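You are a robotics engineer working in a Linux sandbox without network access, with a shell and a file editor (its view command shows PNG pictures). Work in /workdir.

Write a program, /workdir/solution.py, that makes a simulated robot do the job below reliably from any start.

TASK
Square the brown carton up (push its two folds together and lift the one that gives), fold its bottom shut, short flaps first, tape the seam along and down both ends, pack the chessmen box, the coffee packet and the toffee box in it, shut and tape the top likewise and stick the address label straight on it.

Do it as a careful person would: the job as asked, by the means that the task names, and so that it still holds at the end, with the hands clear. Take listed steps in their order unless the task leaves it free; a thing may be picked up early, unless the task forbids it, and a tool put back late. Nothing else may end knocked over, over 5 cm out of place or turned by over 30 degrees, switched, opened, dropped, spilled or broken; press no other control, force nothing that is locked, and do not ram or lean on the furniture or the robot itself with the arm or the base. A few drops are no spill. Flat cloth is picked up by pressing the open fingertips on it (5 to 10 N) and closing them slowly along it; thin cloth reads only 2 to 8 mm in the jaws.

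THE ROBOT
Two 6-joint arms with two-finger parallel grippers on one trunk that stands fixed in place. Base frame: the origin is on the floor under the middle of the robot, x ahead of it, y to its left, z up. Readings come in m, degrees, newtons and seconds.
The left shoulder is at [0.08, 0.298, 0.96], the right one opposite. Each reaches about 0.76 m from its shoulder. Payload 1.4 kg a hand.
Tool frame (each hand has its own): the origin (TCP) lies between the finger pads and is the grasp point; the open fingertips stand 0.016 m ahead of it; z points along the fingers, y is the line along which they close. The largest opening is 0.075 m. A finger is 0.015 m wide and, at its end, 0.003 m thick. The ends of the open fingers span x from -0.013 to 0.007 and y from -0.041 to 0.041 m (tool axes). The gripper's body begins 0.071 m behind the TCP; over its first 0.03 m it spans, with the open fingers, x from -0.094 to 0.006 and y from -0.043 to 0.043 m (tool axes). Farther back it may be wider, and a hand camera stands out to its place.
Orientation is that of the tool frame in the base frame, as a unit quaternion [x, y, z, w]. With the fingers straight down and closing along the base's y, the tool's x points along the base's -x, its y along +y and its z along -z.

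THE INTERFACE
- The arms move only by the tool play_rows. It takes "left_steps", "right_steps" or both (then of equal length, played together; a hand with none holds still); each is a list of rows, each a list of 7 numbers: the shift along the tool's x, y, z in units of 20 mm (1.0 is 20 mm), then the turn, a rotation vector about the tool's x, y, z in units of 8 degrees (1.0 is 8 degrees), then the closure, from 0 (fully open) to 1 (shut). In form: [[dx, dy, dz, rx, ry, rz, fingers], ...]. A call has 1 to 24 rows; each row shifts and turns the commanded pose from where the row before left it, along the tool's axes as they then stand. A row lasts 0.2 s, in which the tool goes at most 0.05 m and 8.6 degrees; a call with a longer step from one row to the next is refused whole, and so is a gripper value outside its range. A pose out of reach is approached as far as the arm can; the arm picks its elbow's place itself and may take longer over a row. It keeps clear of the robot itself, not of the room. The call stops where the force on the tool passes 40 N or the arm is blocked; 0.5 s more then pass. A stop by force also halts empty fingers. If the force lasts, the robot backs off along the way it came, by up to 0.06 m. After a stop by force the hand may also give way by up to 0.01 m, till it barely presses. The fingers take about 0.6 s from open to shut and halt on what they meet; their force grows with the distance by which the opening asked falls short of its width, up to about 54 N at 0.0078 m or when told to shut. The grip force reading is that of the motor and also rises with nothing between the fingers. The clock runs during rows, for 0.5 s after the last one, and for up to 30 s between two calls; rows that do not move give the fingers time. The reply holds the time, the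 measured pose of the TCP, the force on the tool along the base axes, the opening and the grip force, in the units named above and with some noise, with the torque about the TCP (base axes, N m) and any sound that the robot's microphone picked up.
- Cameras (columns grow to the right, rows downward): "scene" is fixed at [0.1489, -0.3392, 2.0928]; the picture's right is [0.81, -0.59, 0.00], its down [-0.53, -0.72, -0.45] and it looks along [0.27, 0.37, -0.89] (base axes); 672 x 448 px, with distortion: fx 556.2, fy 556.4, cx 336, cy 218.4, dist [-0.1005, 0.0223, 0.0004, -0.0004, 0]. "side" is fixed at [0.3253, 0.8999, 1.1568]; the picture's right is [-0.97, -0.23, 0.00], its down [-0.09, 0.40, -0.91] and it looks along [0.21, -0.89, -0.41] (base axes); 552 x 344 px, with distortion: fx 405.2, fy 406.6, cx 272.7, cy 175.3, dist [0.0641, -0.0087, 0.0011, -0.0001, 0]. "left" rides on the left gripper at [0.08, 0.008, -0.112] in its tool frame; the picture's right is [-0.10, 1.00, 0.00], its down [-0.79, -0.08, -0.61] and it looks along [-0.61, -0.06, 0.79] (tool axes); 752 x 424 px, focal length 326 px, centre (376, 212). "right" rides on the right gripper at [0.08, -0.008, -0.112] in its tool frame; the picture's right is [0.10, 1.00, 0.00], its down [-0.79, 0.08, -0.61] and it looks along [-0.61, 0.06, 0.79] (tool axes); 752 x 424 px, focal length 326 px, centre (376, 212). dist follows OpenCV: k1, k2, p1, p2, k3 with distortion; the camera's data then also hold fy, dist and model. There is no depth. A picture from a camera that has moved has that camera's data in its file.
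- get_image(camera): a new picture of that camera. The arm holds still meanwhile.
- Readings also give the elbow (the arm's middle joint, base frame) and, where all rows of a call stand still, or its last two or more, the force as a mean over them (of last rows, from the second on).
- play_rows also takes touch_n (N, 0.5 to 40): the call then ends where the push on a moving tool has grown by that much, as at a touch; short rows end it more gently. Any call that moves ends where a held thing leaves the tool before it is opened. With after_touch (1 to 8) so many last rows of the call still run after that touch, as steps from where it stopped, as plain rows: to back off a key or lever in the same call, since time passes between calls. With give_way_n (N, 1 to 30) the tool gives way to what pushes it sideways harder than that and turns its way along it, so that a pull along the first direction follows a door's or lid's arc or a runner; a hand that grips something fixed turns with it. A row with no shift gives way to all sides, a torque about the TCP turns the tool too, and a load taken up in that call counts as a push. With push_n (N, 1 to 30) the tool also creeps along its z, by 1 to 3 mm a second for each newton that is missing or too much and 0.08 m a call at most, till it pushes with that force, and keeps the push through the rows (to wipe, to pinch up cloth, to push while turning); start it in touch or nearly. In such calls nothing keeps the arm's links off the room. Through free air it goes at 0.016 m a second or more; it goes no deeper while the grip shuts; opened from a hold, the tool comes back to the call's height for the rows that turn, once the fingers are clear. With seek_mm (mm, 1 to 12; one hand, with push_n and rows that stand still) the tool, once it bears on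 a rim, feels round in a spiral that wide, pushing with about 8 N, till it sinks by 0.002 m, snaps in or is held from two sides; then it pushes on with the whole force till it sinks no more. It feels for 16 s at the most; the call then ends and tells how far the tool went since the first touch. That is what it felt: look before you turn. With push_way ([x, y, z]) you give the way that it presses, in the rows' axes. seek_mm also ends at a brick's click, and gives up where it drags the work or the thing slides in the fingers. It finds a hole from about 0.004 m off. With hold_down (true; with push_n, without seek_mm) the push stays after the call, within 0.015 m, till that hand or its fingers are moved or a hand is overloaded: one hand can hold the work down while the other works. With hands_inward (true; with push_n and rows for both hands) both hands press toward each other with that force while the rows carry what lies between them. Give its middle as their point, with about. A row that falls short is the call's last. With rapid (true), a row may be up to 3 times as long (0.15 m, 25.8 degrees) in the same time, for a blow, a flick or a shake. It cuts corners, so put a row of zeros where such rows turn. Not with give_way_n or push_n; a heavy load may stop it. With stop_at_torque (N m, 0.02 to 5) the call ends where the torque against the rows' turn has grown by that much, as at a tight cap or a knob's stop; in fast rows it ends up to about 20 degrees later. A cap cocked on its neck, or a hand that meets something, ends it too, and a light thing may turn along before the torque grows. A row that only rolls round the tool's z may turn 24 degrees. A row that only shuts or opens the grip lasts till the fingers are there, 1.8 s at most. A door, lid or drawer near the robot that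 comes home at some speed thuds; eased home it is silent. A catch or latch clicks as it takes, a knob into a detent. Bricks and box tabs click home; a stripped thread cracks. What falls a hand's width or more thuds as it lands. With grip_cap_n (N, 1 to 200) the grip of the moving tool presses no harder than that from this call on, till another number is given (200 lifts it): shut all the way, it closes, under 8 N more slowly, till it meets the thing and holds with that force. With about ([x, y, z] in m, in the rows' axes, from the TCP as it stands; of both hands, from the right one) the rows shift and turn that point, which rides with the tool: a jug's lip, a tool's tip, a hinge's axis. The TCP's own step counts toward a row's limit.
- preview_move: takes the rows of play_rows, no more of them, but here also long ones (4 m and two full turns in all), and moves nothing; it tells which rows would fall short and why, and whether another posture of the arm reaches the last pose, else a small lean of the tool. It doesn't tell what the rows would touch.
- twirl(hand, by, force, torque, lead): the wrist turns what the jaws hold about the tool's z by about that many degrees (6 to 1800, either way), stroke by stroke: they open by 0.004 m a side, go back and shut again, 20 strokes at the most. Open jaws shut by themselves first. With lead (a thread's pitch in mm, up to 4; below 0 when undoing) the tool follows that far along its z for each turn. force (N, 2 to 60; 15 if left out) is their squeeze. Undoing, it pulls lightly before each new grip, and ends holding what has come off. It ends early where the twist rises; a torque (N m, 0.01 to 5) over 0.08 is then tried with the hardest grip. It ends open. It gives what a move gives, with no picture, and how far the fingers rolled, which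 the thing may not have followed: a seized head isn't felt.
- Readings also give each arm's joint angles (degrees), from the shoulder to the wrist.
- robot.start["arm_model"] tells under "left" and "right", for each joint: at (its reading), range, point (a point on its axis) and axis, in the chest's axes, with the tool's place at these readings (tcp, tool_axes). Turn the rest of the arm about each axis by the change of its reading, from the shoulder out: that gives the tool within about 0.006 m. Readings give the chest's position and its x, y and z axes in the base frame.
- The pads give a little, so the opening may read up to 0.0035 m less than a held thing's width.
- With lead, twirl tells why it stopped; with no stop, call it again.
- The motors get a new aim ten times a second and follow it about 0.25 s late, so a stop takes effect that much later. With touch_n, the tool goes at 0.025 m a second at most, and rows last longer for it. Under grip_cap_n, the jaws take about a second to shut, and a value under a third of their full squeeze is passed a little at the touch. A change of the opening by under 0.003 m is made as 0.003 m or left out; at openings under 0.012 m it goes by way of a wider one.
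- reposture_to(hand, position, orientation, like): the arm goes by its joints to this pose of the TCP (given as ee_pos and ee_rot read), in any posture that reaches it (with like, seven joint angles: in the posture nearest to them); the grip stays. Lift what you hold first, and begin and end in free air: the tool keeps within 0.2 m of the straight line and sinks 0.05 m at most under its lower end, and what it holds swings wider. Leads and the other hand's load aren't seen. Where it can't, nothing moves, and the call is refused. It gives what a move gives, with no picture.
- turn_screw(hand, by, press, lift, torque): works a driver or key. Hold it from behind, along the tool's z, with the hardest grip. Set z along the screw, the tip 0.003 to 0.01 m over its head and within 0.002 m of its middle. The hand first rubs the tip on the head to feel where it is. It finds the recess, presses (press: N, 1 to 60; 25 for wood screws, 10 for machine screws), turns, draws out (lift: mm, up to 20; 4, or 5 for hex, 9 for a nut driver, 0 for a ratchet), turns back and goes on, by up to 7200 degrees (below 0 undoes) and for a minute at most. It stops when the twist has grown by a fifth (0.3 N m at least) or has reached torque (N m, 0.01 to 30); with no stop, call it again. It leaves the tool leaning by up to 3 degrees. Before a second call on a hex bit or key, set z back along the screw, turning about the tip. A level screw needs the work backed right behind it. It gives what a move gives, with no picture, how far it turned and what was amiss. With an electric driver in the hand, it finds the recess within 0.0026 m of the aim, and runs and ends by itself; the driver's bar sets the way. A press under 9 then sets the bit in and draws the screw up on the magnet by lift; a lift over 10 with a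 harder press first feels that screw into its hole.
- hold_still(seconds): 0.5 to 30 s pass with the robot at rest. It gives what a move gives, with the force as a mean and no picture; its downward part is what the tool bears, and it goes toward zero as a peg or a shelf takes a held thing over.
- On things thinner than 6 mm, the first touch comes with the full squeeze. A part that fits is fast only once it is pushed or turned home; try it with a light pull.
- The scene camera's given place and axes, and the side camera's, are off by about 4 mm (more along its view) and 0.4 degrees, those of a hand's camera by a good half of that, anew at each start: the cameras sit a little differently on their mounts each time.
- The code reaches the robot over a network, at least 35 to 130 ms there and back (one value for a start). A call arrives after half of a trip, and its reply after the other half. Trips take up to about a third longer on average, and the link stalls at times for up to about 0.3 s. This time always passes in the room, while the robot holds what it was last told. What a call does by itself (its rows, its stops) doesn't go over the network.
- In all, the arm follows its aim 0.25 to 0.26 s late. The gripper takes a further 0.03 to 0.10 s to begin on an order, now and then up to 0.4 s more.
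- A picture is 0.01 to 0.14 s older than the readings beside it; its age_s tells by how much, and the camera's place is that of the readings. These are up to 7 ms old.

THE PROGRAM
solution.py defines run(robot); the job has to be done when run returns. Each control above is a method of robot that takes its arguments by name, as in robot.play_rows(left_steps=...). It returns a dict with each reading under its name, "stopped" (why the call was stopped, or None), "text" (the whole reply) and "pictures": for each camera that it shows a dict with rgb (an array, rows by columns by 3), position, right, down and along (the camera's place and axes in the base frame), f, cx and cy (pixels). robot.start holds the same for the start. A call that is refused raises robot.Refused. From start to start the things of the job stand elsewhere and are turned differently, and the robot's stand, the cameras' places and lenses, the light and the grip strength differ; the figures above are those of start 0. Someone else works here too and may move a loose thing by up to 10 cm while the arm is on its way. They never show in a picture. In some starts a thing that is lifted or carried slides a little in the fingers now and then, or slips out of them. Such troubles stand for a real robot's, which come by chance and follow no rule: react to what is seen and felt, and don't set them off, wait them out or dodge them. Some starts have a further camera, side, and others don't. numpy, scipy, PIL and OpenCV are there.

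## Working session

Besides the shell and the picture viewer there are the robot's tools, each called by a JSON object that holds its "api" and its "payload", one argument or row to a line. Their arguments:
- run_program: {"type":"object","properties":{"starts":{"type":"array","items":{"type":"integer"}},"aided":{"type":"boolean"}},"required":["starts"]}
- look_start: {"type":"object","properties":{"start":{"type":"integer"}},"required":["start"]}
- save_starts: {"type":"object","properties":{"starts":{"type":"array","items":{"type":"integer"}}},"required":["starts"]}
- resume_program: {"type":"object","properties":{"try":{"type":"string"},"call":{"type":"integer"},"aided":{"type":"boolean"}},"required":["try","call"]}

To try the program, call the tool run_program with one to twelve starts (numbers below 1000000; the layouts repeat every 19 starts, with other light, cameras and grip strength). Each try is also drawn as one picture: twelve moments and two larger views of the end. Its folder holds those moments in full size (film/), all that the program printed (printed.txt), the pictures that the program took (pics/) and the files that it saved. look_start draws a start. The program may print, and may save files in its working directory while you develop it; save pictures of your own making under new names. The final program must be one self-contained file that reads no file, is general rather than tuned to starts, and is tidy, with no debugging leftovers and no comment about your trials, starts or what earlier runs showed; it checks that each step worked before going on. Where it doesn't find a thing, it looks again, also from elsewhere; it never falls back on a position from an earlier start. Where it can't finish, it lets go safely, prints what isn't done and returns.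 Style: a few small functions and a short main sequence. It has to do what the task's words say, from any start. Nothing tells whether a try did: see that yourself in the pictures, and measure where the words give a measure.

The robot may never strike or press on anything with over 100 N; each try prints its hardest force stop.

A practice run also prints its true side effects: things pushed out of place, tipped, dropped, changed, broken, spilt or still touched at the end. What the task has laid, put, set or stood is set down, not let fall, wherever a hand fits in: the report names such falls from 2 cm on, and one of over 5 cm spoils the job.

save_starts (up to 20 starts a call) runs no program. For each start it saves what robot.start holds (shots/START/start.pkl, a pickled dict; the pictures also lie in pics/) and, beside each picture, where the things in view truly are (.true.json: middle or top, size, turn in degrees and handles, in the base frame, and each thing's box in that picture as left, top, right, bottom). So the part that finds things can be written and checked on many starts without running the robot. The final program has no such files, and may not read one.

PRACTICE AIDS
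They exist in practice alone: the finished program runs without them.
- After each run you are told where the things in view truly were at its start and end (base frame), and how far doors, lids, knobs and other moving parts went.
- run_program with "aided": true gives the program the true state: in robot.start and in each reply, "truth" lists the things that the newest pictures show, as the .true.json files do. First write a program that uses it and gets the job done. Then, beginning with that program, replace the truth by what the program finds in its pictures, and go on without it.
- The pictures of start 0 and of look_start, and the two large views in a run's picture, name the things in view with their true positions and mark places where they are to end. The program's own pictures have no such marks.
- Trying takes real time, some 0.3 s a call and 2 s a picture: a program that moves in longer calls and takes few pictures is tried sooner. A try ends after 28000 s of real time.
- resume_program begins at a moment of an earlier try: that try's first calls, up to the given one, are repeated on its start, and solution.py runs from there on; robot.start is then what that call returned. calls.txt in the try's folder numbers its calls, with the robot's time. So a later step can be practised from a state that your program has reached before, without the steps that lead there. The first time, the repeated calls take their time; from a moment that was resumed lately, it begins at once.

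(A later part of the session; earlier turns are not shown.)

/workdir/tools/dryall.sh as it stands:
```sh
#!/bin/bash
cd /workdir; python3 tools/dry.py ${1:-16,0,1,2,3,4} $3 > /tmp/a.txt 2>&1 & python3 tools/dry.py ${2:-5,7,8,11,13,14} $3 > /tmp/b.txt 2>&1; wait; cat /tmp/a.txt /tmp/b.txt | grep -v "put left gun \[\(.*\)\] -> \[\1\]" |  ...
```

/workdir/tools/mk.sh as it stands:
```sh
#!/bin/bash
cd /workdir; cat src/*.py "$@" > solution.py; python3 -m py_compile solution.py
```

```bash
cd /workdir; cat src/60_label.py
```

```text
STRIP = 0.0285
STUCK, HINGE = pose((0, -0.025, TOP)), np.array([-STRIP, -0.038, 0])


def pinch(azimuth):
    """The right hand's pose in the label's frame, with the jaws on a corner of its free end."""
    return tip(HINGE - 0.011 * X, turn(Z, azimuth) @ aim(X, Y), (-0.018, 0, 0))


PINCHES = [pinch(azimuth) for azimuth in (50, 55, 45, 60, 65, 70)]


def peeling(bend):
    """Poses of the label's bent-up end as it rises about the other end, and last above that."""
    arc = [tip(HINGE + 3 * STRIP * (X - turn(Y, slope) @ X), turn(Y, bend), HINGE) for slope in np.linspace(14, bend + 12, 4)]
    return arc + [up(arc[-1], 0.035)]


def taking(bend):
    """Likewise, but first as the fingers come under that end and bend it up."""
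    bent = tip(HINGE, turn(Y, bend), HINGE)
    return [up(bent, 0.0004 * (15 - bend)), bent, *peeling(bend)[1:]]


def easiest(room, grip, T, way, least):
    """This way of the label's end over the pose T, with the bend that suits the hand best; or None."""
    bends, gap = ((30, 22, 38, 46), 0.048) if way is taking else ((40, 32, 48, 25), 0.005)
    options = [({"right": [back(T @ way(bend)[0] @ grip, 0.035), *(T @ way(bend) @ grip)]}, 0.1 * k, way(bend)) for k, bend in enumerate(bends)]
    return room.choose(options, ("label", "feeder"), gap, least=least)


def wiper(place, azimuth, x, y=0.0, z=0.0):
    """The left hand's pose with a fingertip on the label."""
    return place @ tip((x, y, z), leaning(azimuth, 50), (0.007, 0, TIP))


def label_plan(room, grips, least):
    """How the right hand takes and lays the label and from where the left one wipes it; or None."""
    place = room.things["carton"].pose @ STUCK
    wipes = [({"left": [wiper(place, a, *p) for p in ((0.04, 0.08, 0.03), (0.05,), (-0.05,))]}, abs(a + 92) / 400, a) for a in range(-130, -39, 10)]
    wiping = room.choose(wipes, ("label", "fingers"), 0.03, least=least)
    for grip in grips if wiping else ():
        if (lay := easiest(room, grip, place, peeling, least)) and (take := easiest(room, grip, room.things["label"].pose, taking, least)):
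            room.why = (round(np.degrees(np.arctan2(grip[1, 2], grip[0, 2]))), *(round(apart(w[1], np.eye(4))[1]) for w in (take, lay)), wiping)  # dbg
            return SimpleNamespace(grip=grip, take=take, lay=lay[::-1], wiping=wiping)
    return None


def turn_feeder(b, room, distance):
    """Push the feeder's right corner away from the trunk, which turns the label toward the right hand."""
    def way(R):
        spots = (-0.043, -0.054, 0.03), (-0.043, -0.054, -0.019), (distance - 0.038, -0.053, -0.019)
        return [room.things["label"].pose @ tip(p, R) for p in spots]

    axes = [turn(Y, lean) @ turn(X, tilt) @ turn(Z, roll) @ DOWN for lean, tilt, roll in product((5, 10, 15, 20), (10, 20, 30), (-85, -70, -55, -40, 90, 110))]
    R, = require(room.choose([({"right": way(R)}, -R[0, 2], [R]) for R in axes], ("label", "feeder"), 0), "the feeder is out of reach")
    print("push feeder", round(distance, 3), room.ease, Rot.from_matrix(R @ DOWN.T).as_euler("YXZ", degrees=True).round())  # dbg
    b.grip("right", 1, 4, grip_cap_n=200)
    room.travel("right", way(R)[0], keep=0.015, rest=1)
    ahead = confirm(b, room, "label").pose[:3, 0]
    above, before, beyond = way(R)
    b.move(right=[above, before, Step(beyond, 12 * ahead - 3 * Z)], speed=0.04)
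    check(b, room, "pushed")
    b.move(right=[before, up(above, 0.03)], speed=0.06)
    rest(b, room, "right")
    find(b, room, "label")


def ready_feeder(b, room):
    """Turn the feeder a little, if need be, so that the right hand has room to take the label."""
    middle = pose(FEEDER.mean(0))
    home = room.homes.setdefault("feeder", room.things["label"].pose @ middle)
    for _ in range(12):
        leeway = 1 - max(np.divide(apart(home, room.things["label"].pose @ middle), (0.043, 26)))
        if leeway < 0.1 or label_plan(room, PINCHES, 0.3) or easiest(room, PINCHES[0], room.things["label"].pose, taking, 0.5):
            break
        turn_feeder(b, room, min(0.02, 0.04 * leeway))


def ready_carton(b, room, grips):
    """Slide the carton, if need be, until the label can be laid on it from one of these grips; returns the plan for that."""
    def suits(carton, least):
        return room.spare(carton, ("carton",), 0.05) > 0.015 and label_plan(room.besides(carton=carton), grips, least)

    for _ in range(5):
        if plan := label_plan(room.besides(), grips, 0.15):
            return plan
        room.travel("right", REST["right"])
        carton = room.things["carton"]
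        places = sorted((up(T, carton.pose[2, 3]) for T in grid(range(36, 47, 2), range(7, 26, 3), range(20, 51, 10))), key=partial(effort, carton.pose))
        goals = (c for least in (0.8, 0.5, 0.2) for c in map(carton.moved, places) if suits(c, least))
        slide(b, room, require(next(goals, None), "there is no room to stick the label on").pose, 10)
    raise Trouble("the carton doesn't slide")


def take_label(b, room, plan):
    b.closure["right"] = 0.36
    room.travel("right", back(room.things["label"].pose @ plan.take[0] @ plan.grip, 0.035), keep=0.015, rest=2)
    way = list(confirm(b, room, "label").pose @ plan.take @ plan.grip)
    b.move(right=[back(way[0], 0.03), *way[:2]], speed=0.03, rest=1)
    check(b, room, "under")
    b.grip("right", 1, 4, grip_cap_n=200)
    check(b, room, "pinched")
    room.held["right"] = ("label", plan.grip)
    b.move(right=way[2:], speed=0.05)


def hanging(T, droop):
    """The label as strips that hang from its near end; T is its pose if it were flat."""
    T, strips = T @ pose(-2 * STRIP * X), []
    for share in (0, 1, 0.45, 0.1):
        T = T @ spun(Y, share * droop)
        strips.append(at(T, block((0, STRIP), (-0.038, 0.038), (0, 0.0003))))
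        T = T @ pose(STRIP * X)
    return np.array(strips)


def seen_pinch(b, room, views):
    """The grip in which the pictures show the label."""
    grip = room.held["right"][1]
    x, met = fit(views, [v.score("bright") for v in views], lambda x: [v.local(hanging(b.tool("right") @ nudge(x) @ inv(grip), 9 + x[6])) for v in views],
                 np.array([0.006, 0.004, 0.006, 4, 12, 4, 10]), (0.03, 0.02, 0.012, 0.008, 0.006, 0.003, 0.003))
    print("   hangs", round(met, 2), (x * [1e3, 1e3, 1e3, 1, 1, 1, 1]).round(1))  # dbg
    if met <= 0.45 and locate(room, "label", look(b), [room.things["label"]]):
        let_go(b, room, "right", 0.03)
    require(met > 0.45, "the label isn't in the fingers")
    return grip @ inv(nudge(x[:6] * [1, 1, 1, 0, 1, 0]))


def lay_label(b, room, plan):
    """Look at the label in the hand and lay it on the carton, far end first."""
    hover = room.things["carton"].pose @ STUCK @ plan.lay[0]
    room.travel("right", hover @ plan.grip, keep=0.04)
    b.closure["left"] = 0
    sights = [(viewpoint(at(hover, -0.02 * Z), -azimuth, slant, 0.34, roll), slant / 100 - azimuth / 100)
              for azimuth, slant, roll in product(range(30, 111, 20), (30, 40, 48, 56), range(-60, 61, 30))]
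    room.travel("left", require(room.choose([({"left": [T, back(T, -0.015)]}, cost, [T]) for T, cost in sights], (), 0.075), "the label can't be looked at")[0], rest=2)
    print("   sight", room.ease)  # dbg
    views = look(b)
    grip, place = seen_pinch(b, room, [v for v in views if v.camera != "right"]), confirm(b, room, "carton", views).pose @ STUCK
    b.closure["left"] = 0.6
    room.travel("left", wiper(place, plan.wiping, 0.04, 0.1, 0.03))
    b.move(right=list(place @ plan.lay @ grip), speed=0.04)
    check(b, room, "laid")


def wipe_label(b, room, plan):
    """Hold the label down with the left fingertips while the right hand lets go, and wipe it flat."""
    finger = partial(wiper, room.things["carton"].pose @ STUCK, plan.wiping)
    b.move(left=[finger(0.04, 0.022, 0.03), finger(0.04, 0.022), Step(finger(0.04, 0.022), -8 * Z)], speed=0.06, rest=2)
    let_go(b, room, "right", 0.014)
    del room.things["label"]
    b.move(right=back(b.goal["right"].T, 0.04), speed=0.02)
    check(b, room, "out")
    rest(b, room, "right")
    dabs = [step for x in (0.014, -0.014, -0.043, 0.048) for step in (finger(x, z=0.015), finger(x), Step(finger(x), -8 * Z), finger(x, z=0.012))]
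    b.move(left=[finger(0.04, 0.022, 0.012), *dabs[:-1], Step(finger(-0.05), -7 * Z), finger(-0.05), finger(-0.05, z=0.03)], speed=0.04)
    rest(b, room, "left")
    check(b, room, "wiped")


def address(b, room):
    """Stick the label on, and see that it is straight."""
    if "label" in room.things:
        if not room.held:
            ready_feeder(b, room)
            take_label(b, room, ready_carton(b, room, PINCHES))
        plan = ready_carton(b, room, [room.held["right"][1]])
        print("label", *room.why)  # dbg
        lay_label(b, room, plan)
        wipe_label(b, room, plan)
    place, views = MODELS["label"].moved(find(b, room, "carton").pose @ STUCK), look(b)
    met, label = refine(views, [v.score("white") for v in views], place, place.spread())
    report(room, "label", label, met, 0)  # dbg
    print("   label off", np.round(apart(label.pose, place.pose), 3))  # dbg
    require(met > 0.5 and apart(label.pose, place.pose)[1] < 8, "the label isn't straight on the carton")
```

```bash
cd /workdir; sed -i '/room.why/d' src/60_label.py; tools/mk.sh; time tools/dryall.sh 14,7 4,13; tools/mk.sh exp/noside.py; tail -12 solution.py
```

```text
## 14;work [.4 .11] 48 (1.0, .09);lying [.45 .09] 115 (1.0, .16);packing [.38 .24] 48 (.61, .0); R chess [.47 -.15] -> [.48 -.16] 30 (1.0, .08); R toffee [.51 .02] -> [.6 -.24] 0 (.48, .24); drag left right carton [.34 .12] -104 -> [.42 .14] -92; 2 lay the carton 15s ; R chess [.48 -.16] -> [.42 -.06] 20 (1.0, .08); R coffee [.48 -.32] -> [.4 -.06] 40 (1.0, .17); R toffee [.6 -.24] -> [.38 -.02] 0 (.55, .24);push feeder .02 (.99, .17) [1. 1. -4.];push feeder .02 (1.0, .08) [5. 3. -55.];push feeder .018 (1.0, .08) [5. 3. -85.];push feeder .008 (1.0, .08) [5. 3. -85.]; sight (.99, -.3); 12 stick the labe 2s room=-36(r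 address:168/take_label:106) ;
## 7;work [.41 .11] 48 (1.0, .1);lying [.45 .09] 115 (1.0, .11);packing [.39 .24] 48 (.58, .0); R toffee [.47 -.13] -> [.48 -.16] 0 (.82, .04); drag left right carton [.37 .11] -43 -> [.42 .14] -84; R chess [.51 -.3 ] -> [.44 -.06] 20 (1.0, .19); R coffee [.6 -.11] -> [.46 -.04] 20 (.8, .23); R toffee [.48 -.16] -> [.36 -.04] 0 (.82, .1);push feeder .02 (1.0, .08) [5. 3. -85.];push feeder .02 (1.0, .08) [5. 3. -85.]; sight (.92, -.4); 12 stick the labe 1s room=-36(r address:168/take_label:106) ;
## 4;work [.4 .11] 48 (.99, .09);lying [.45 .1 ] 109 (1.0, .12);packing [.38 .24] 48 (.84, .0); R chess [.47 -.14] -> [.32 -.36] 0 (.97, .16); R toffee [.56 -.04] -> [.56 -.16] -90 (.39, .21); drag left right carton [.33 .17] -90 -> [.44 .12] -92; 2 lay the carton 9s ; R chess [.32 -.36] -> [.32 -.06] 0 (1.0, .18); R coffee [.45 -.25] -> [.42 -.06] -120 (1.0, .15); R toffee [.56 -.16] -> [.48 -.04] -100 (.55, .15);push feeder .02 (1.0, .08) [5. 3. -85.];push feeder .02 (1.0, .08) [5. 3. -85.]; sight (1.0, -.4); 12 stick the labe 1s room=-36(r address:168/take_label:106) ;
## 13;work [.4 .14] 48 (.76, .05);lying [.44 .12] 115 (1.0, .11);packing [.38 .27] 48 (.85, .0); R chess [.44 -. ] -> [.36 -.28] 180 (.91, .52); drag left right carton [.44 .21] -100 -> [.4 .2] -84; 2 lay the carton 8s ; R chess [.36 -.28] -> [.42 . ] -160 (1.0, .2); R coffee [.56 -.13] -> [.46 -.02] 40 (1.0, .16); R toffee [.44 -.17] -> [.42 -.06] 60 (.79, .09);push feeder .02 (1.0, .08) [5. 3. -85.];push feeder .02 (1.0, .08) [5. 3. -85.]; sight (1.0, -.4); 12 stick the labe 1s room=-36(r address:168/take_label:106) ;
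        print("".join(l[:150] + "\n" for l in traceback.format_exc().split("\n") if "~~" not in l and "^^" not in l))
    pickle.dump(robot.log, open("log.pkl", "wb"))
    pickle.dump({**robot.states, robot.n: pickle.dumps(snapshot(b, room, None))}, open("states.pkl", "wb"))
    print(" " * 3000)


_run = run


def run(robot):
    robot.start["pictures"].pop("side", None)
    _run(robot)
real	0m54.380s
user	1m45.297s
sys	0m0.264s
```

{"api": "run_program", "payload": {
  "starts": [115,116,117,118,119,120,121,128,129,130,131,132],
  "aided": true
}}

```text
start 115: the program ran to its end; ended at 1142 s after 606 calls; force stops 0; side effects: none; picture: runs/089_start115/film.png
truly, at the start (base frame, m): brown carton middle [0.392, 0.188, 0.742], turned -102.0 degrees; chessmen box middle [0.379, -0.135, 0.761], turned -167.0 degrees; brown carton inside top [0.349, 0.197, 0.818], turned -102.0 degrees; coffee packet middle [0.606, -0.16, 0.76], turned 125.0 degrees; toffee box middle [0.546, 0.026, 0.757], turned -64.0 degrees; address label middle [0.371, -0.307, 0.815], turned -82.0 degrees; brown carton front bottom flap middle [0.306, 0.207, 0.742], turned to 0.0 degrees (shut 90.0, open 0.0); brown carton left bottom flap middle [0.317, 0.24, 0.748], turned to 0.0 degrees (shut 90.0, open 0.0); brown carton back bottom flap middle [0.274, 0.06, 0.751], turned to 0.0 degrees (shut 90.0, open 0.0); brown carton right wall middle [0.354, 0.007, 0.744], turned to 2.0 degrees (shut 90.0, open 0.0); brown carton left wall middle [0.4, 0.222, 0.748], turned to 2.0 degrees (shut 90.0, open 0.0); brown carton right bottom flap middle [0.271, 0.025, 0.744], turned to -0.0 degrees (shut 90.0, open 0.0); brown carton back wall middle [0.361, 0.042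, 0.751], turned to 178.0 degrees (shut 90.0, open 0.0); brown carton right top flap middle [0.437, -0.011, 0.744], turned to -0.0 degrees (shut 90.0, open 0.0); brown carton back top flap middle [0.448, 0.023, 0.751], turned to 0.0 degrees (shut 90.0, open 0.0); label feeder middle [0.397, -0.304, 0.777], turned -82.0 degrees
truly, at the end (base frame, m): brown carton middle [0.465, 0.059, 0.792], turned -132.0 degrees; chessmen box middle [0.426, 0.066, 0.768], turned -136.0 degrees; brown carton inside top [0.408, 0.111, 0.748], turned -132.0 degrees; coffee packet middle [0.378, 0.116, 0.767], turned 47.0 degrees; toffee box middle [0.393, 0.102, 0.805], turned 48.0 degrees; address label middle [0.425, 0.09, 0.845], turned -42.0 degrees; brown carton back top flap middle [0.375, 0.132, 0.843], turned to 90.3 degrees (shut 90.0, open 0.0); brown carton left top flap middle [0.457, 0.162, 0.839], turned to 90.5 degrees (shut 90.0, open 0.0); brown carton back wall middle [0.347, 0.158, 0.792], turned to 92.5 degrees (shut 90.0, open 0.0); red tape gun middle [0.388, 0.476, 0.769], turned 11.0 degrees; label feeder middle [0.397, -0.304, 0.777], turned -82.0 degrees; brown carton left wall middle [0.481, 0.191, 0.792], turned to 87.5 degrees (shut 90.0, open 0.0); brown carton front top flap middle [0.437, 0.085, 0.843], turned to 90.3 degrees (shut 90.0, open 0.0); brown carton right top flap middle [0.355, 0.055, 0.839], turned to 90.0 degrees (shut 90.0, open 0.0); brown carton back bottom flap middle [0.375, 0.132, 0.742], turned to 90.0 degrees (shut 90.0, open 0.0); brown carton right wall middle [0.331, 0.026, 0.792], turned to 87.5 degrees (shut 90.0, open 0.0)
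truly, parts that move: brown carton front bottom flap turns from 90 (shut) to 0 (open) degrees: 0 at the start, -2.1 to 90.3 on the way, 90 at the end; brown carton left bottom flap turns from 90 (shut) to 0 (open) degrees: 0 at the start, 0 to 148.9 on the way, 89.7 at the end; brown carton back bottom flap turns from 90 (shut) to 0 (open) degrees: 0 at the start, -11.1 to 90.3 on the way, 90 at the end; brown carton right wall turns from 90 (shut) to 0 (open) degrees: 2 at the start, 2 to 135 on the way, 87.5 at the end; brown carton left wall turns from 90 (shut) to 0 (open) degrees: 2 at the start, 2 to 135 on the way, 87.5 at the end; brown carton right bottom flap turns from 90 (shut) to 0 (open) degrees: -0 at the start, -0 to 97.6 on the way, 89.7 at the end; brown carton back wall turns from 90 (shut) to 0 (open) degrees: 178 at the start, 45 to 178 on the way, 92.5 at the end; brown carton right top flap turns from 90 (shut) to 0 (open) degrees: -0 at the start, -0 to 94.9 on the way, 90 at the end

start 116: the program ran to its end; ended at 1086 s after 590 calls; force stops 0; side effects: none; picture: runs/089_start116/film.png
truly, at the start (base frame, m): brown carton middle [0.425, 0.188, 0.742], turned -109.0 degrees; chessmen box middle [0.546, -0.163, 0.761], turned -128.0 degrees; brown carton inside top [0.383, 0.202, 0.818], turned -109.0 degrees; coffee packet middle [0.624, -0.369, 0.76], turned 175.0 degrees; toffee box middle [0.6, 0.11, 0.757], turned -96.0 degrees; address label middle [0.309, -0.162, 0.815], turned -92.0 degrees; label feeder middle [0.335, -0.163, 0.777], turned -92.0 degrees; brown carton right bottom flap middle [0.285, 0.04, 0.744], turned to -0.0 degrees (shut 90.0, open 0.0); brown carton right wall middle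 [0.366, 0.013, 0.744], turned to 2.0 degrees (shut 90.0, open 0.0); brown carton back bottom flap middle [0.293, 0.075, 0.751], turned to 0.0 degrees (shut 90.0, open 0.0); brown carton back wall middle [0.377, 0.046, 0.751], turned to 178.0 degrees (shut 90.0, open 0.0); brown carton right top flap middle [0.446, -0.014, 0.744], turned to -0.0 degrees (shut 90.0, open 0.0); brown carton front bottom flap middle [0.341, 0.217, 0.742], turned to 0.0 degrees (shut 90.0, open 0.0); brown carton left bottom flap middle [0.356, 0.249, 0.748], turned to 0.0 degrees (shut 90.0, open 0.0); brown carton back top flap middle [0.461, 0.018, 0.751], turned to 0.0 degrees (shut 90.0, open 0.0); brown carton left wall middle [0.436, 0.222, 0.748], turned to 2.0 degrees (shut 90.0, open 0.0)
truly, at the end (base frame, m): brown carton middle [0.474, 0.062, 0.792], turned -133.0 degrees; chessmen box middle [0.437, 0.069, 0.768], turned -135.0 degrees; brown carton inside top [0.418, 0.114, 0.748], turned -133.0 degrees; coffee packet middle [0.383, 0.115, 0.766], turned -135.0 degrees; toffee box middle [0.404, 0.102, 0.806], turned -132.0 degrees; address label middle [0.434, 0.093, 0.845], turned -42.0 degrees; brown carton back top flap middle [0.385, 0.135, 0.843], turned to 90.3 degrees (shut 90.0, open 0.0); brown carton left top flap middle [0.467, 0.165, 0.839], turned to 90.4 degrees (shut 90.0, open 0.0); brown carton back wall middle [0.357, 0.161, 0.792], turned to 92.6 degrees (shut 90.0, open 0.0); label feeder middle [0.343, -0.161, 0.777], turned -88.0 degrees; red tape gun middle [0.481, 0.424, 0.769], turned -2.0 degrees; brown carton left wall middle [0.491, 0.194, 0.792], turned to 87.4 degrees (shut 90.0, open 0.0); brown carton front top flap middle [0.446, 0.088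, 0.843], turned to 90.3 degrees (shut 90.0, open 0.0); brown carton right top flap middle [0.365, 0.058, 0.839], turned to 90.0 degrees (shut 90.0, open 0.0); brown carton back bottom flap middle [0.385, 0.135, 0.742], turned to 90.0 degrees (shut 90.0, open 0.0); brown carton left bottom flap middle [0.467, 0.165, 0.745], turned to 89.7 degrees (shut 90.0, open 0.0)
truly, parts that move: brown carton right bottom flap turns from 90 (shut) to 0 (open) degrees: -0 at the start, -0 to 97.7 on the way, 89.7 at the end; brown carton right wall turns from 90 (shut) to 0 (open) degrees: 2 at the start, 2 to 135 on the way, 87.4 at the end; brown carton back bottom flap turns from 90 (shut) to 0 (open) degrees: 0 at the start, -11.5 to 90.3 on the way, 90 at the end; brown carton back wall turns from 90 (shut) to 0 (open) degrees: 178 at the start, 45 to 178 on the way, 92.6 at the end; brown carton right top flap turns from 90 (shut) to 0 (open) degrees: -0 at the start, -0 to 94.5 on the way, 90 at the end; brown carton front bottom flap turns from 90 (shut) to 0 (open) degrees: 0 at the start, 0 to 90.3 on the way, 90 at the end; brown carton left bottom flap turns from 90 (shut) to 0 (open) degrees: 0 at the start, 0 to 148.2 on the way, 89.7 at the end; brown carton back top flap turns from 90 (shut) to 0 (open) degrees: 0 at the start, -4.6 to 90.4 on the way, 90.3 at the end

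start 117: the program ran to its end; ended at 550 s after 281 calls; force stops 0; side effects: none; picture: runs/089_start117/film.png
truly, at the start (base frame, m): brown carton middle [0.431, 0.234, 0.742], turned -87.0 degrees; chessmen box middle [0.481, -0.118, 0.761], turned -4.0 degrees; brown carton inside top [0.387, 0.231, 0.818], turned -87.0 degrees; coffee packet middle [0.539, -0.246, 0.76], turned -29.0 degrees; toffee box middle [0.281, -0.108, 0.757], turned 12.0 degrees; address label middle [0.356, -0.275, 0.815], turned -88.0 degrees; brown carton back bottom flap middle [0.35, 0.079, 0.751], turned to 0.0 degrees (shut 90.0, open 0.0); brown carton right bottom flap middle [0.356, 0.044, 0.744], turned to -0.0 degrees (shut 90.0, open 0.0); brown carton front bottom flap middle [0.342, 0.229, 0.742], turned to 0.0 degrees (shut 90.0, open 0.0); brown carton left bottom flap middle [0.344, 0.264, 0.748], turned to 0.0 degrees (shut 90.0, open 0.0); brown carton back wall middle [0.439, 0.084, 0.751], turned to 178.0 degrees (shut 90.0, open 0.0); brown carton right wall middle [0.441, 0.049, 0.744], turned to 2.0 degrees (shut 90.0, open 0.0); label feeder middle [0.382, -0.274, 0.777], turned -88.0 degrees; brown carton left wall middle [0.429, 0.269, 0.748], turned to 2.0 degrees (shut 90.0, open 0.0); brown carton back top flap middle [0.528, 0.089, 0.751], turned to 0.0 degrees (shut 90.0, open 0.0); brown carton right top flap middle [0.526, 0.053, 0.744], turned to -0.0 degrees (shut 90.0, open 0.0)
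truly, at the end (base frame, m): brown carton middle [0.355, 0.174, 0.866], turned -133.0 degrees; chessmen box middle [0.552, -0.12, 0.761], turned -1.0 degrees; brown carton inside top [0.411, 0.122, 0.911], turned -133.0 degrees; coffee packet middle [0.539, -0.246, 0.76], turned -29.0 degrees; toffee box middle [0.281, -0.108, 0.757], turned 12.0 degrees; address label middle [0.356, -0.275, 0.815], turned -88.0 degrees; brown carton front bottom flap middle [0.383, 0.148, 0.917], turned to 90.3 degrees (shut 90.0, open 0.0); brown carton left bottom flap middle [0.458, 0.174, 0.913], turned to 90.1 degrees (shut 90.0, open 0.0); brown carton left wall middle [0.485, 0.201, 0.866], turned to 87.4 degrees (shut 90.0, open 0.0); brown carton front top flap middle [0.356, 0.173, 0.778], turned to 1.6 degrees (shut 90.0, open 0.0); brown carton back bottom flap middle [0.435, 0.091, 0.917], turned to 90.3 degrees (shut 90.0, open 0.0); brown carton right bottom flap middle [0.36, 0.064, 0.913], turned to 90.0 degrees (shut 90.0, open 0.0); label feeder middle [0.382, -0.274, 0.777], turned -88.0 degrees; brown carton right wall middle [0.333, 0.037, 0.866], turned to 87.4 degrees (shut 90.0, open 0.0); brown carton left top flap middle [0.485, 0.201, 0.782], turned to 1.2 degrees (shut 90.0, open 0.0); brown carton back wall middle [0.463, 0.065, 0.866], turned to 92.6 degrees (shut 90.0, open 0.0)
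truly, parts that move: brown carton back bottom flap turns from 90 (shut) to 0 (open) degrees: 0 at the start, -11.6 to 90.3 on the way, 90.3 at the end; brown carton right bottom flap turns from 90 (shut) to 0 (open) degrees: -0 at the start, -0 to 98.4 on the way, 90 at the end; brown carton front bottom flap turns from 90 (shut) to 0 (open) degrees: 0 at the start, -0.3 to 90.4 on the way, 90.3 at the end; brown carton left bottom flap turns from 90 (shut) to 0 (open) degrees: 0 at the start, 0 to 147.7 on the way, 90.1 at the end; brown carton back wall turns from 90 (shut) to 0 (open) degrees: 178 at the start, 45 to 178 on the way, 92.6 at the end; brown carton right wall turns from 90 (shut) to 0 (open) degrees: 2 at the start, 2 to 135 on the way, 87.4 at the end; brown carton left wall turns from 90 (shut) to 0 (open) degrees: 2 at the start, 2 to 135 on the way, 87.4 at the end; brown carton back top flap turns from 90 (shut) to 0 (open) degrees: 0 at the start, -5.5 to 4.4 on the way, 1.3 at the end

start 118: the program ran to its end; ended at 1334 s after 715 calls; force stops 0; side effects: parcel label is still touched; picture: runs/089_start118/film.png
truly, at the start (base frame, m): brown carton middle [0.325, 0.24, 0.742], turned -90.0 degrees; chessmen box middle [0.47, -0.14, 0.761], turned 0.0 degrees; brown carton inside top [0.28, 0.24, 0.818], turned -90.0 degrees; coffee packet middle [0.452, -0.257, 0.76], turned 89.0 degrees; toffee box middle [0.553, -0.035, 0.757], turned 98.0 degrees; address label middle [0.255, -0.205, 0.815], turned -90.0 degrees; brown carton left wall middle [0.325, 0.275, 0.748], turned to 2.0 degrees (shut 90.0, open 0.0); brown carton front top flap middle [0.414, 0.24, 0.742], turned to 0.0 degrees (shut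 90.0, open 0.0); brown carton left top flap middle [0.41, 0.275, 0.748], turned to 0.0 degrees (shut 90.0, open 0.0); brown carton back wall middle [0.325, 0.09, 0.751], turned to 178.0 degrees (shut 90.0, open 0.0); brown carton left bottom flap middle [0.24, 0.275, 0.748], turned to 0.0 degrees (shut 90.0, open 0.0); brown carton front bottom flap middle [0.236, 0.24, 0.742], turned to 0.0 degrees (shut 90.0, open 0.0); brown carton back top flap middle [0.414, 0.09, 0.751], turned to 0.0 degrees (shut 90.0, open 0.0); brown carton back bottom flap middle [0.236, 0.09, 0.751], turned to 0.0 degrees (shut 90.0, open 0.0); brown carton right top flap middle [0.41, 0.055, 0.744], turned to -0.0 degrees (shut 90.0, open 0.0); label feeder middle [0.281, -0.205, 0.777], turned -90.0 degrees
truly, at the end (base frame, m): brown carton middle [0.468, 0.069, 0.792], turned -133.0 degrees; chessmen box middle [0.433, 0.079, 0.768], turned -134.0 degrees; brown carton inside top [0.411, 0.121, 0.748], turned -133.0 degrees; coffee packet middle [0.38, 0.123, 0.767], turned 47.0 degrees; toffee box middle [0.398, 0.107, 0.805], turned 48.0 degrees; address label middle [0.321, -0.146, 1.058], turned -168.0 degrees; brown carton back top flap middle [0.379, 0.142, 0.843], turned to 90.3 degrees (shut 90.0, open 0.0); label feeder middle [0.302, -0.199, 0.777], turned -80.0 degrees; brown carton left top flap middle [0.46, 0.172, 0.838], turned to 91.2 degrees (shut 90.0, open 0.0); brown carton back wall middle [0.35, 0.168, 0.792], turned to 92.6 degrees (shut 90.0, open 0.0); brown carton left wall middle [0.485, 0.201, 0.792], turned to 87.4 degrees (shut 90.0, open 0.0); red tape gun middle [0.289, 0.567, 0.769], turned -10.0 degrees; brown carton front top flap middle [0.44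, 0.095, 0.843], turned to 90.3 degrees (shut 90.0, open 0.0); brown carton right top flap middle [0.358, 0.065, 0.839], turned to 90.0 degrees (shut 90.0, open 0.0); brown carton back bottom flap middle [0.379, 0.142, 0.742], turned to 90.0 degrees (shut 90.0, open 0.0); brown carton left bottom flap middle [0.46, 0.172, 0.745], turned to 89.7 degrees (shut 90.0, open 0.0)
truly, parts that move: brown carton left wall turns from 90 (shut) to 0 (open) degrees: 2 at the start, 2 to 135 on the way, 87.4 at the end; brown carton front top flap turns from 90 (shut) to 0 (open) degrees: 0 at the start, -10.4 to 90.3 on the way, 90.3 at the end; brown carton left top flap turns from 90 (shut) to 0 (open) degrees: 0 at the start, 0 to 150.8 on the way, 91.2 at the end; brown carton back wall turns from 90 (shut) to 0 (open) degrees: 178 at the start, 45 to 178 on the way, 92.6 at the end; brown carton left bottom flap turns from 90 (shut) to 0 (open) degrees: 0 at the start, -0.1 to 149.8 on the way, 89.7 at the end; brown carton front bottom flap turns from 90 (shut) to 0 (open) degrees: 0 at the start, -1 to 90.4 on the way, 90 at the end; brown carton back top flap turns from 90 (shut) to 0 (open) degrees: 0 at the start, -3.7 to 90.5 on the way, 90.3 at the end; brown carton back bottom flap turns from 90 (shut) to 0 (open) degrees: 0 at the start, -10.3 to 90.3 on the way, 90 at the end

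start 119: the program ran to its end; ended at 1237 s after 660 calls; force stops 0; side effects: none; picture: runs/089_start119/film.png
truly, at the start (base frame, m): brown carton middle [0.331, 0.289, 0.742], turned -113.0 degrees; chessmen box middle [0.564, -0.133, 0.761], turned 157.0 degrees; brown carton inside top [0.29, 0.306, 0.818], turned -113.0 degrees; coffee packet middle [0.321, -0.343, 0.76], turned -177.0 degrees; toffee box middle [0.531, -0.004, 0.757], turned -156.0 degrees; address label middle [0.313, -0.091, 0.815], turned -98.0 degrees; brown carton left wall middle [0.344, 0.321, 0.748], turned to 2.0 degrees (shut 90.0, open 0.0); brown carton back wall middle [0.272, 0.151, 0.751], turned to 178.0 degrees (shut 90.0, open 0.0); brown carton front top flap middle [0.413, 0.254, 0.742], turned to 0.0 degrees (shut 90.0, open 0.0); brown carton front bottom flap middle [0.249, 0.323, 0.742], turned to 0.0 degrees (shut 90.0, open 0.0); brown carton left top flap middle [0.423, 0.288, 0.748], turned to 0.0 degrees (shut 90.0, open 0.0); brown carton left bottom flap middle [0.266, 0.354, 0.748], turned to 0.0 degrees (shut 90.0, open 0.0); brown carton back top flap middle [0.354, 0.116, 0.751], turned to 0.0 degrees (shut 90.0, open 0.0); brown carton back bottom flap middle [0.191, 0.185, 0.751], turned to 0.0 degrees (shut 90.0, open 0.0); label feeder middle [0.339, -0.094, 0.777], turned -98.0 degrees; red tape gun middle [0.366, 0.519, 0.769], turned 5.0 degrees
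truly, at the end (base frame, m): brown carton middle [0.455, 0.081, 0.792], turned -137.0 degrees; chessmen box middle [0.421, 0.094, 0.768], turned -139.0 degrees; brown carton inside top [0.402, 0.137, 0.748], turned -137.0 degrees; coffee packet middle [0.369, 0.141, 0.766], turned -138.0 degrees; toffee box middle [0.385, 0.121, 0.806], turned -137.0 degrees; address label middle [0.416, 0.117, 0.845], turned -47.0 degrees; brown carton back top flap middle [0.371, 0.161, 0.843], turned to 90.3 degrees (shut 90.0, open 0.0); brown carton back wall middle [0.345, 0.189, 0.792], turned to 92.5 degrees (shut 90.0, open 0.0); brown carton left top flap middle [0.454, 0.185, 0.838], turned to 91.9 degrees (shut 90.0, open 0.0); brown carton left wall middle [0.481, 0.212, 0.792], turned to 87.5 degrees (shut 90.0, open 0.0); red tape gun middle [0.361, 0.515, 0.769], turned 6.0 degrees; brown carton front top flap middle [0.428, 0.109, 0.843], turned to 90.3 degrees (shut 90.0, open 0.0); brown carton right top flap middle [0.345, 0.085, 0.839], turned to 90.0 degrees (shut 90.0, open 0.0); label feeder middle [0.358, -0.093, 0.777], turned -88.0 degrees; brown carton back bottom flap middle [0.371, 0.161, 0.742], turned to 90.0 degrees (shut 90.0, open 0.0); brown carton left bottom flap middle [0.454, 0.185, 0.745], turned to 89.7 degrees (shut 90.0, open 0.0)
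truly, parts that move: brown carton left wall turns from 90 (shut) to 0 (open) degrees: 2 at the start, 2 to 135 on the way, 87.5 at the end; brown carton back wall turns from 90 (shut) to 0 (open) degrees: 178 at the start, 45 to 178 on the way, 92.5 at the end; brown carton front top flap turns from 90 (shut) to 0 (open) degrees: 0 at the start, -11.8 to 90.3 on the way, 90.3 at the end; brown carton front bottom flap turns from 90 (shut) to 0 (open) degrees: 0 at the start, -1.2 to 90.3 on the way, 90 at the end; brown carton left top flap turns from 90 (shut) to 0 (open) degrees: 0 at the start, 0 to 152 on the way, 91.9 at the end; brown carton left bottom flap turns from 90 (shut) to 0 (open) degrees: 0 at the start, 0 to 148.9 on the way, 89.7 at the end; brown carton back top flap turns from 90 (shut) to 0 (open) degrees: 0 at the start, -3.6 to 90.4 on the way, 90.3 at the end; brown carton back bottom flap turns from 90 (shut) to 0 (open) degrees: 0 at the start, -11.4 to 90.3 on the way, 90 at the end

start 120: the program ran to its end; ended at 1098 s after 593 calls; force stops 0; side effects: none; picture: runs/089_start120/film.png
truly, at the start (base frame, m): brown carton middle [0.425, 0.29, 0.742], turned -90.0 degrees; chessmen box middle [0.52, -0.074, 0.761], turned -93.0 degrees; brown carton inside top [0.38, 0.29, 0.818], turned -90.0 degrees; coffee packet middle [0.557, -0.246, 0.76], turned 148.0 degrees; toffee box middle [0.608, 0.238, 0.757], turned 69.0 degrees; address label middle [0.355, -0.155, 0.815], turned -90.0 degrees; brown carton front bottom flap middle [0.336, 0.29, 0.742], turned to 0.0 degrees (shut 90.0, open 0.0); brown carton left bottom flap middle [0.34, 0.325, 0.748], turned to 0.0 degrees (shut 90.0, open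 0.0); brown carton back bottom flap middle [0.336, 0.14, 0.751], turned to 0.0 degrees (shut 90.0, open 0.0); brown carton left wall middle [0.425, 0.325, 0.748], turned to 2.0 degrees (shut 90.0, open 0.0); brown carton right bottom flap middle [0.34, 0.105, 0.744], turned to -0.0 degrees (shut 90.0, open 0.0); brown carton back wall middle [0.425, 0.14, 0.751], turned to 178.0 degrees (shut 90.0, open 0.0); brown carton right wall middle [0.425, 0.105, 0.744], turned to 2.0 degrees (shut 90.0, open 0.0); brown carton left top flap middle [0.51, 0.325, 0.748], turned to 0.0 degrees (shut 90.0, open 0.0); brown carton front top flap middle [0.514, 0.29, 0.742], turned to 0.0 degrees (shut 90.0, open 0.0); brown carton back top flap middle [0.514, 0.14, 0.751], turned to 0.0 degrees (shut 90.0, open 0.0)
truly, at the end (base frame, m): brown carton middle [0.477, 0.056, 0.792], turned -132.0 degrees; chessmen box middle [0.442, 0.066, 0.768], turned -135.0 degrees; brown carton inside top [0.42, 0.107, 0.748], turned -132.0 degrees; coffee packet middle [0.389, 0.111, 0.767], turned -132.0 degrees; toffee box middle [0.405, 0.096, 0.805], turned -132.0 degrees; address label middle [0.438, 0.083, 0.845], turned -42.0 degrees; brown carton back top flap middle [0.387, 0.129, 0.843], turned to 90.3 degrees (shut 90.0, open 0.0); brown carton left top flap middle [0.468, 0.159, 0.839], turned to 90.0 degrees (shut 90.0, open 0.0); brown carton back wall middle [0.359, 0.154, 0.792], turned to 92.2 degrees (shut 90.0, open 0.0); label feeder middle [0.381, -0.154, 0.777], turned -90.0 degrees; brown carton left wall middle [0.493, 0.189, 0.792], turned to 87.8 degrees (shut 90.0, open 0.0); brown carton front top flap middle [0.449, 0.082, 0.843], turned to 90.3 degrees (shut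 90.0, open 0.0); brown carton right top flap middle [0.368, 0.051, 0.839], turned to 90.0 degrees (shut 90.0, open 0.0); brown carton back bottom flap middle [0.387, 0.129, 0.742], turned to 90.0 degrees (shut 90.0, open 0.0); brown carton right wall middle [0.343, 0.022, 0.792], turned to 87.8 degrees (shut 90.0, open 0.0); brown carton left bottom flap middle [0.468, 0.159, 0.745], turned to 89.7 degrees (shut 90.0, open 0.0)
truly, parts that move: brown carton front bottom flap turns from 90 (shut) to 0 (open) degrees: 0 at the start, -0.2 to 90.3 on the way, 90 at the end; brown carton left bottom flap turns from 90 (shut) to 0 (open) degrees: 0 at the start, -0.2 to 144.5 on the way, 89.7 at the end; brown carton back bottom flap turns from 90 (shut) to 0 (open) degrees: 0 at the start, -11.5 to 90.3 on the way, 90 at the end; brown carton left wall turns from 90 (shut) to 0 (open) degrees: 2 at the start, 2 to 135 on the way, 87.8 at the end; brown carton right bottom flap turns from 90 (shut) to 0 (open) degrees: -0 at the start, -0 to 96.9 on the way, 89.7 at the end; brown carton back wall turns from 90 (shut) to 0 (open) degrees: 178 at the start, 45 to 178 on the way, 92.2 at the end; brown carton right wall turns from 90 (shut) to 0 (open) degrees: 2 at the start, 2 to 135 on the way, 87.8 at the end; brown carton left top flap turns from 90 (shut) to 0 (open) degrees: 0 at the start, 0 to 147.6 on the way, 90 at the end

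start 121: the program ran to its end; ended at 1213 s after 677 calls; force stops 0; side effects: none; picture: runs/089_start121/film.png
truly, at the start (base frame, m): brown carton middle [0.311, 0.161, 0.742], turned -43.0 degrees; chessmen box middle [0.506, -0.302, 0.761], turned -9.0 degrees; brown carton inside top [0.28, 0.129, 0.818], turned -43.0 degrees; coffee packet middle [0.605, -0.117, 0.76], turned -26.0 degrees; toffee box middle [0.466, -0.136, 0.757], turned -14.0 degrees; address label middle [0.257, -0.204, 0.815], turned -85.0 degrees; label feeder middle [0.283, -0.202, 0.777], turned -85.0 degrees; brown carton front bottom flap middle [0.25, 0.096, 0.742], turned to 0.0 degrees (shut 90.0, open 0.0); brown carton back bottom flap middle [0.359, -0.006, 0.751], turned to 0.0 degrees (shut 90.0, open 0.0); brown carton back wall middle [0.42, 0.058, 0.751], turned to 178.0 degrees (shut 90.0, open 0.0); brown carton left bottom flap middle [0.227, 0.123, 0.748], turned to 0.0 degrees (shut 90.0, open 0.0); brown carton left wall middle [0.285, 0.185, 0.748], turned to 2.0 degrees (shut 90.0, open 0.0); brown carton right bottom flap middle [0.387, -0.028, 0.744], turned to -0.0 degrees (shut 90.0, open 0.0); brown carton front top flap middle [0.372, 0.226, 0.742], turned to 0.0 degrees (shut 90.0, open 0.0); brown carton left top flap middle [0.343, 0.247, 0.748], turned to 0.0 degrees (shut 90.0, open 0.0); brown carton back top flap middle [0.481, 0.123, 0.751], turned to 0.0 degrees (shut 90.0, open 0.0)
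truly, at the end (base frame, m): brown carton middle [0.463, 0.055, 0.792], turned -132.0 degrees; chessmen box middle [0.428, 0.064, 0.768], turned 45.0 degrees; brown carton inside top [0.405, 0.106, 0.748], turned -132.0 degrees; coffee packet middle [0.373, 0.108, 0.767], turned -132.0 degrees; toffee box middle [0.388, 0.09, 0.805], turned -132.0 degrees; address label middle [0.421, 0.087, 0.845], turned -41.0 degrees; brown carton back top flap middle [0.372, 0.127, 0.843], turned to 90.3 degrees (shut 90.0, open 0.0); brown carton left top flap middle [0.453, 0.158, 0.838], turned to 91.5 degrees (shut 90.0, open 0.0); label feeder middle [0.307, -0.192, 0.777], turned -72.0 degrees; brown carton back wall middle [0.344, 0.153, 0.792], turned to 92.6 degrees (shut 90.0, open 0.0); brown carton left wall middle [0.477, 0.187, 0.792], turned to 87.4 degrees (shut 90.0, open 0.0); red tape gun middle [0.399, 0.515, 0.769], turned 28.0 degrees; brown carton front top flap middle [0.434, 0.081, 0.843], turned to 90.3 degrees (shut 90.0, open 0.0); brown carton right top flap middle [0.353, 0.05, 0.839], turned to 90.0 degrees (shut 90.0, open 0.0); brown carton back bottom flap middle [0.372, 0.127, 0.742], turned to 90.0 degrees (shut 90.0, open 0.0); brown carton left bottom flap middle [0.453, 0.158, 0.745], turned to 89.7 degrees (shut 90.0, open 0.0)
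truly, parts that move: brown carton front bottom flap turns from 90 (shut) to 0 (open) degrees: 0 at the start, -1 to 90.4 on the way, 90 at the end; brown carton back bottom flap turns from 90 (shut) to 0 (open) degrees: 0 at the start, -11.5 to 90.3 on the way, 90 at the end; brown carton back wall turns from 90 (shut) to 0 (open) degrees: 178 at the start, 45 to 178 on the way, 92.6 at the end; brown carton left bottom flap turns from 90 (shut) to 0 (open) degrees: 0 at the start, -0.6 to 150.1 on the way, 89.7 at the end; brown carton left wall turns from 90 (shut) to 0 (open) degrees: 2 at the start, 2 to 135 on the way, 87.4 at the end; brown carton right bottom flap turns from 90 (shut) to 0 (open) degrees: -0 at the start, -0 to 97.4 on the way, 89.7 at the end; brown carton front top flap turns from 90 (shut) to 0 (open) degrees: 0 at the start, -10.8 to 90.3 on the way, 90.3 at the end; brown carton left top flap turns from 90 (shut) to 0 (open) degrees: 0 at the start, 0 to 151.6 on the way, 91.5 at the end

start 128: the program ran to its end; ended at 1431 s after 773 calls; force stops 0; side effects: none; picture: runs/089_start128/film.png
truly, at the start (base frame, m): brown carton middle [0.356, 0.195, 0.742], turned -103.0 degrees; chessmen box middle [0.469, -0.153, 0.761], turned 91.0 degrees; brown carton inside top [0.313, 0.205, 0.818], turned -103.0 degrees; coffee packet middle [0.48, -0.323, 0.76], turned 38.0 degrees; toffee box middle [0.509, 0.021, 0.757], turned -3.0 degrees; address label middle [0.23, -0.177, 0.815], turned -94.0 degrees; brown carton front bottom flap middle [0.27, 0.215, 0.742], turned to 0.0 degrees (shut 90.0, open 0.0); brown carton back bottom flap middle [0.236, 0.07, 0.751], turned to 0.0 degrees (shut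 90.0, open 0.0); brown carton left bottom flap middle [0.282, 0.249, 0.748], turned to 0.0 degrees (shut 90.0, open 0.0); brown carton back wall middle [0.322, 0.049, 0.751], turned to 178.0 degrees (shut 90.0, open 0.0); brown carton left wall middle [0.364, 0.229, 0.748], turned to 2.0 degrees (shut 90.0, open 0.0); label feeder middle [0.256, -0.178, 0.777], turned -94.0 degrees; brown carton front top flap middle [0.443, 0.175, 0.742], turned to 0.0 degrees (shut 90.0, open 0.0); brown carton back top flap middle [0.408, 0.029, 0.751], turned to 0.0 degrees (shut 90.0, open 0.0); brown carton left top flap middle [0.447, 0.21, 0.748], turned to 0.0 degrees (shut 90.0, open 0.0); brown carton right top flap middle [0.397, -0.004, 0.744], turned to -0.0 degrees (shut 90.0, open 0.0)
truly, at the end (base frame, m): brown carton middle [0.47, 0.076, 0.792], turned -132.0 degrees; chessmen box middle [0.436, 0.087, 0.768], turned -135.0 degrees; brown carton inside top [0.413, 0.127, 0.748], turned -132.0 degrees; coffee packet middle [0.382, 0.13, 0.767], turned -133.0 degrees; toffee box middle [0.402, 0.113, 0.805], turned 48.0 degrees; address label middle [0.425, 0.106, 0.845], turned -41.0 degrees; brown carton back top flap middle [0.38, 0.148, 0.843], turned to 90.3 degrees (shut 90.0, open 0.0); red tape gun middle [0.352, 0.449, 0.769], turned 11.0 degrees; brown carton left top flap middle [0.461, 0.178, 0.839], turned to 90.4 degrees (shut 90.0, open 0.0); brown carton back wall middle [0.352, 0.174, 0.792], turned to 92.5 degrees (shut 90.0, open 0.0); label feeder middle [0.292, -0.176, 0.777], turned -72.0 degrees; brown carton left wall middle [0.486, 0.208, 0.792], turned to 87.5 degrees (shut 90.0, open 0.0); brown carton front top flap middle [0.442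, 0.101, 0.843], turned to 90.3 degrees (shut 90.0, open 0.0); brown carton right top flap middle [0.36, 0.071, 0.839], turned to 90.0 degrees (shut 90.0, open 0.0); brown carton back bottom flap middle [0.38, 0.148, 0.742], turned to 90.0 degrees (shut 90.0, open 0.0); brown carton left bottom flap middle [0.461, 0.178, 0.745], turned to 89.7 degrees (shut 90.0, open 0.0)
truly, parts that move: brown carton front bottom flap turns from 90 (shut) to 0 (open) degrees: 0 at the start, -1.7 to 90.4 on the way, 90 at the end; brown carton back bottom flap turns from 90 (shut) to 0 (open) degrees: 0 at the start, -11.4 to 90.3 on the way, 90 at the end; brown carton left bottom flap turns from 90 (shut) to 0 (open) degrees: 0 at the start, 0 to 150.3 on the way, 89.7 at the end; brown carton back wall turns from 90 (shut) to 0 (open) degrees: 178 at the start, 45 to 178 on the way, 92.5 at the end; brown carton left wall turns from 90 (shut) to 0 (open) degrees: 2 at the start, 2 to 135 on the way, 87.5 at the end; brown carton front top flap turns from 90 (shut) to 0 (open) degrees: 0 at the start, -10.5 to 90.3 on the way, 90.3 at the end; brown carton back top flap turns from 90 (shut) to 0 (open) degrees: 0 at the start, -4.5 to 90.4 on the way, 90.3 at the end; brown carton left top flap turns from 90 (shut) to 0 (open) degrees: 0 at the start, 0 to 149.7 on the way, 90.4 at the end

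start 129: the program ran to its end; ended at 1313 s after 722 calls; force stops 0; side effects: none; picture: runs/089_start129/film.png
truly, at the start (base frame, m): brown carton middle [0.361, 0.16, 0.742], turned -94.0 degrees; chessmen box middle [0.568, -0.094, 0.761], turned 19.0 degrees; brown carton inside top [0.316, 0.163, 0.818], turned -94.0 degrees; coffee packet middle [0.734, -0.145, 0.76], turned -36.0 degrees; toffee box middle [0.624, 0.149, 0.757], turned 42.0 degrees; address label middle [0.431, -0.261, 0.815], turned -95.0 degrees; brown carton left bottom flap middle [0.278, 0.201, 0.748], turned to 0.0 degrees (shut 90.0, open 0.0); brown carton front bottom flap middle [0.272, 0.166, 0.742], turned to 0.0 degrees (shut 90.0, open 0.0); brown carton left wall middle [0.363, 0.195, 0.748], turned to 2.0 degrees (shut 90.0, open 0.0); brown carton back bottom flap middle [0.262, 0.016, 0.751], turned to 0.0 degrees (shut 90.0, open 0.0); brown carton left top flap middle [0.448, 0.19, 0.748], turned to 0.0 degrees (shut 90.0, open 0.0); brown carton back wall middle [0.351, 0.01, 0.751], turned to 178.0 degrees (shut 90.0, open 0.0); brown carton front top flap middle [0.449, 0.154, 0.742], turned to 0.0 degrees (shut 90.0, open 0.0); brown carton back top flap middle [0.44, 0.005, 0.751], turned to 0.0 degrees (shut 90.0, open 0.0); label feeder middle [0.457, -0.264, 0.777], turned -95.0 degrees
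truly, at the end (base frame, m): brown carton middle [0.465, 0.063, 0.792], turned -133.0 degrees; chessmen box middle [0.429, 0.073, 0.768], turned -136.0 degrees; brown carton inside top [0.409, 0.115, 0.748], turned -133.0 degrees; coffee packet middle [0.381, 0.123, 0.767], turned -134.0 degrees; toffee box middle [0.4, 0.107, 0.805], turned -132.0 degrees; address label middle [0.424, 0.095, 0.845], turned -42.0 degrees; brown carton back top flap middle [0.379, 0.14, 0.843], turned to 90.3 degrees (shut 90.0, open 0.0); brown carton left top flap middle [0.459, 0.168, 0.837], turned to 93.1 degrees (shut 90.0, open 0.0); brown carton back wall middle [0.351, 0.166, 0.792], turned to 90.9 degrees (shut 90.0, open 0.0); brown carton left wall middle [0.484, 0.197, 0.792], turned to 89.1 degrees (shut 90.0, open 0.0); label feeder middle [0.457, -0.264, 0.777], turned -95.0 degrees; brown carton front top flap middle [0.437, 0.089, 0.843], turned to 90.3 degrees (shut 90.0, open 0.0); brown carton right top flap middle [0.358, 0.061, 0.839], turned to 90.0 degrees (shut 90.0, open 0.0); brown carton back bottom flap middle [0.379, 0.14, 0.742], turned to 90.0 degrees (shut 90.0, open 0.0); brown carton left bottom flap middle [0.459, 0.168, 0.745], turned to 89.7 degrees (shut 90.0, open 0.0); brown carton right wall middle [0.332, 0.033, 0.792], turned to 89.1 degrees (shut 90.0, open 0.0)
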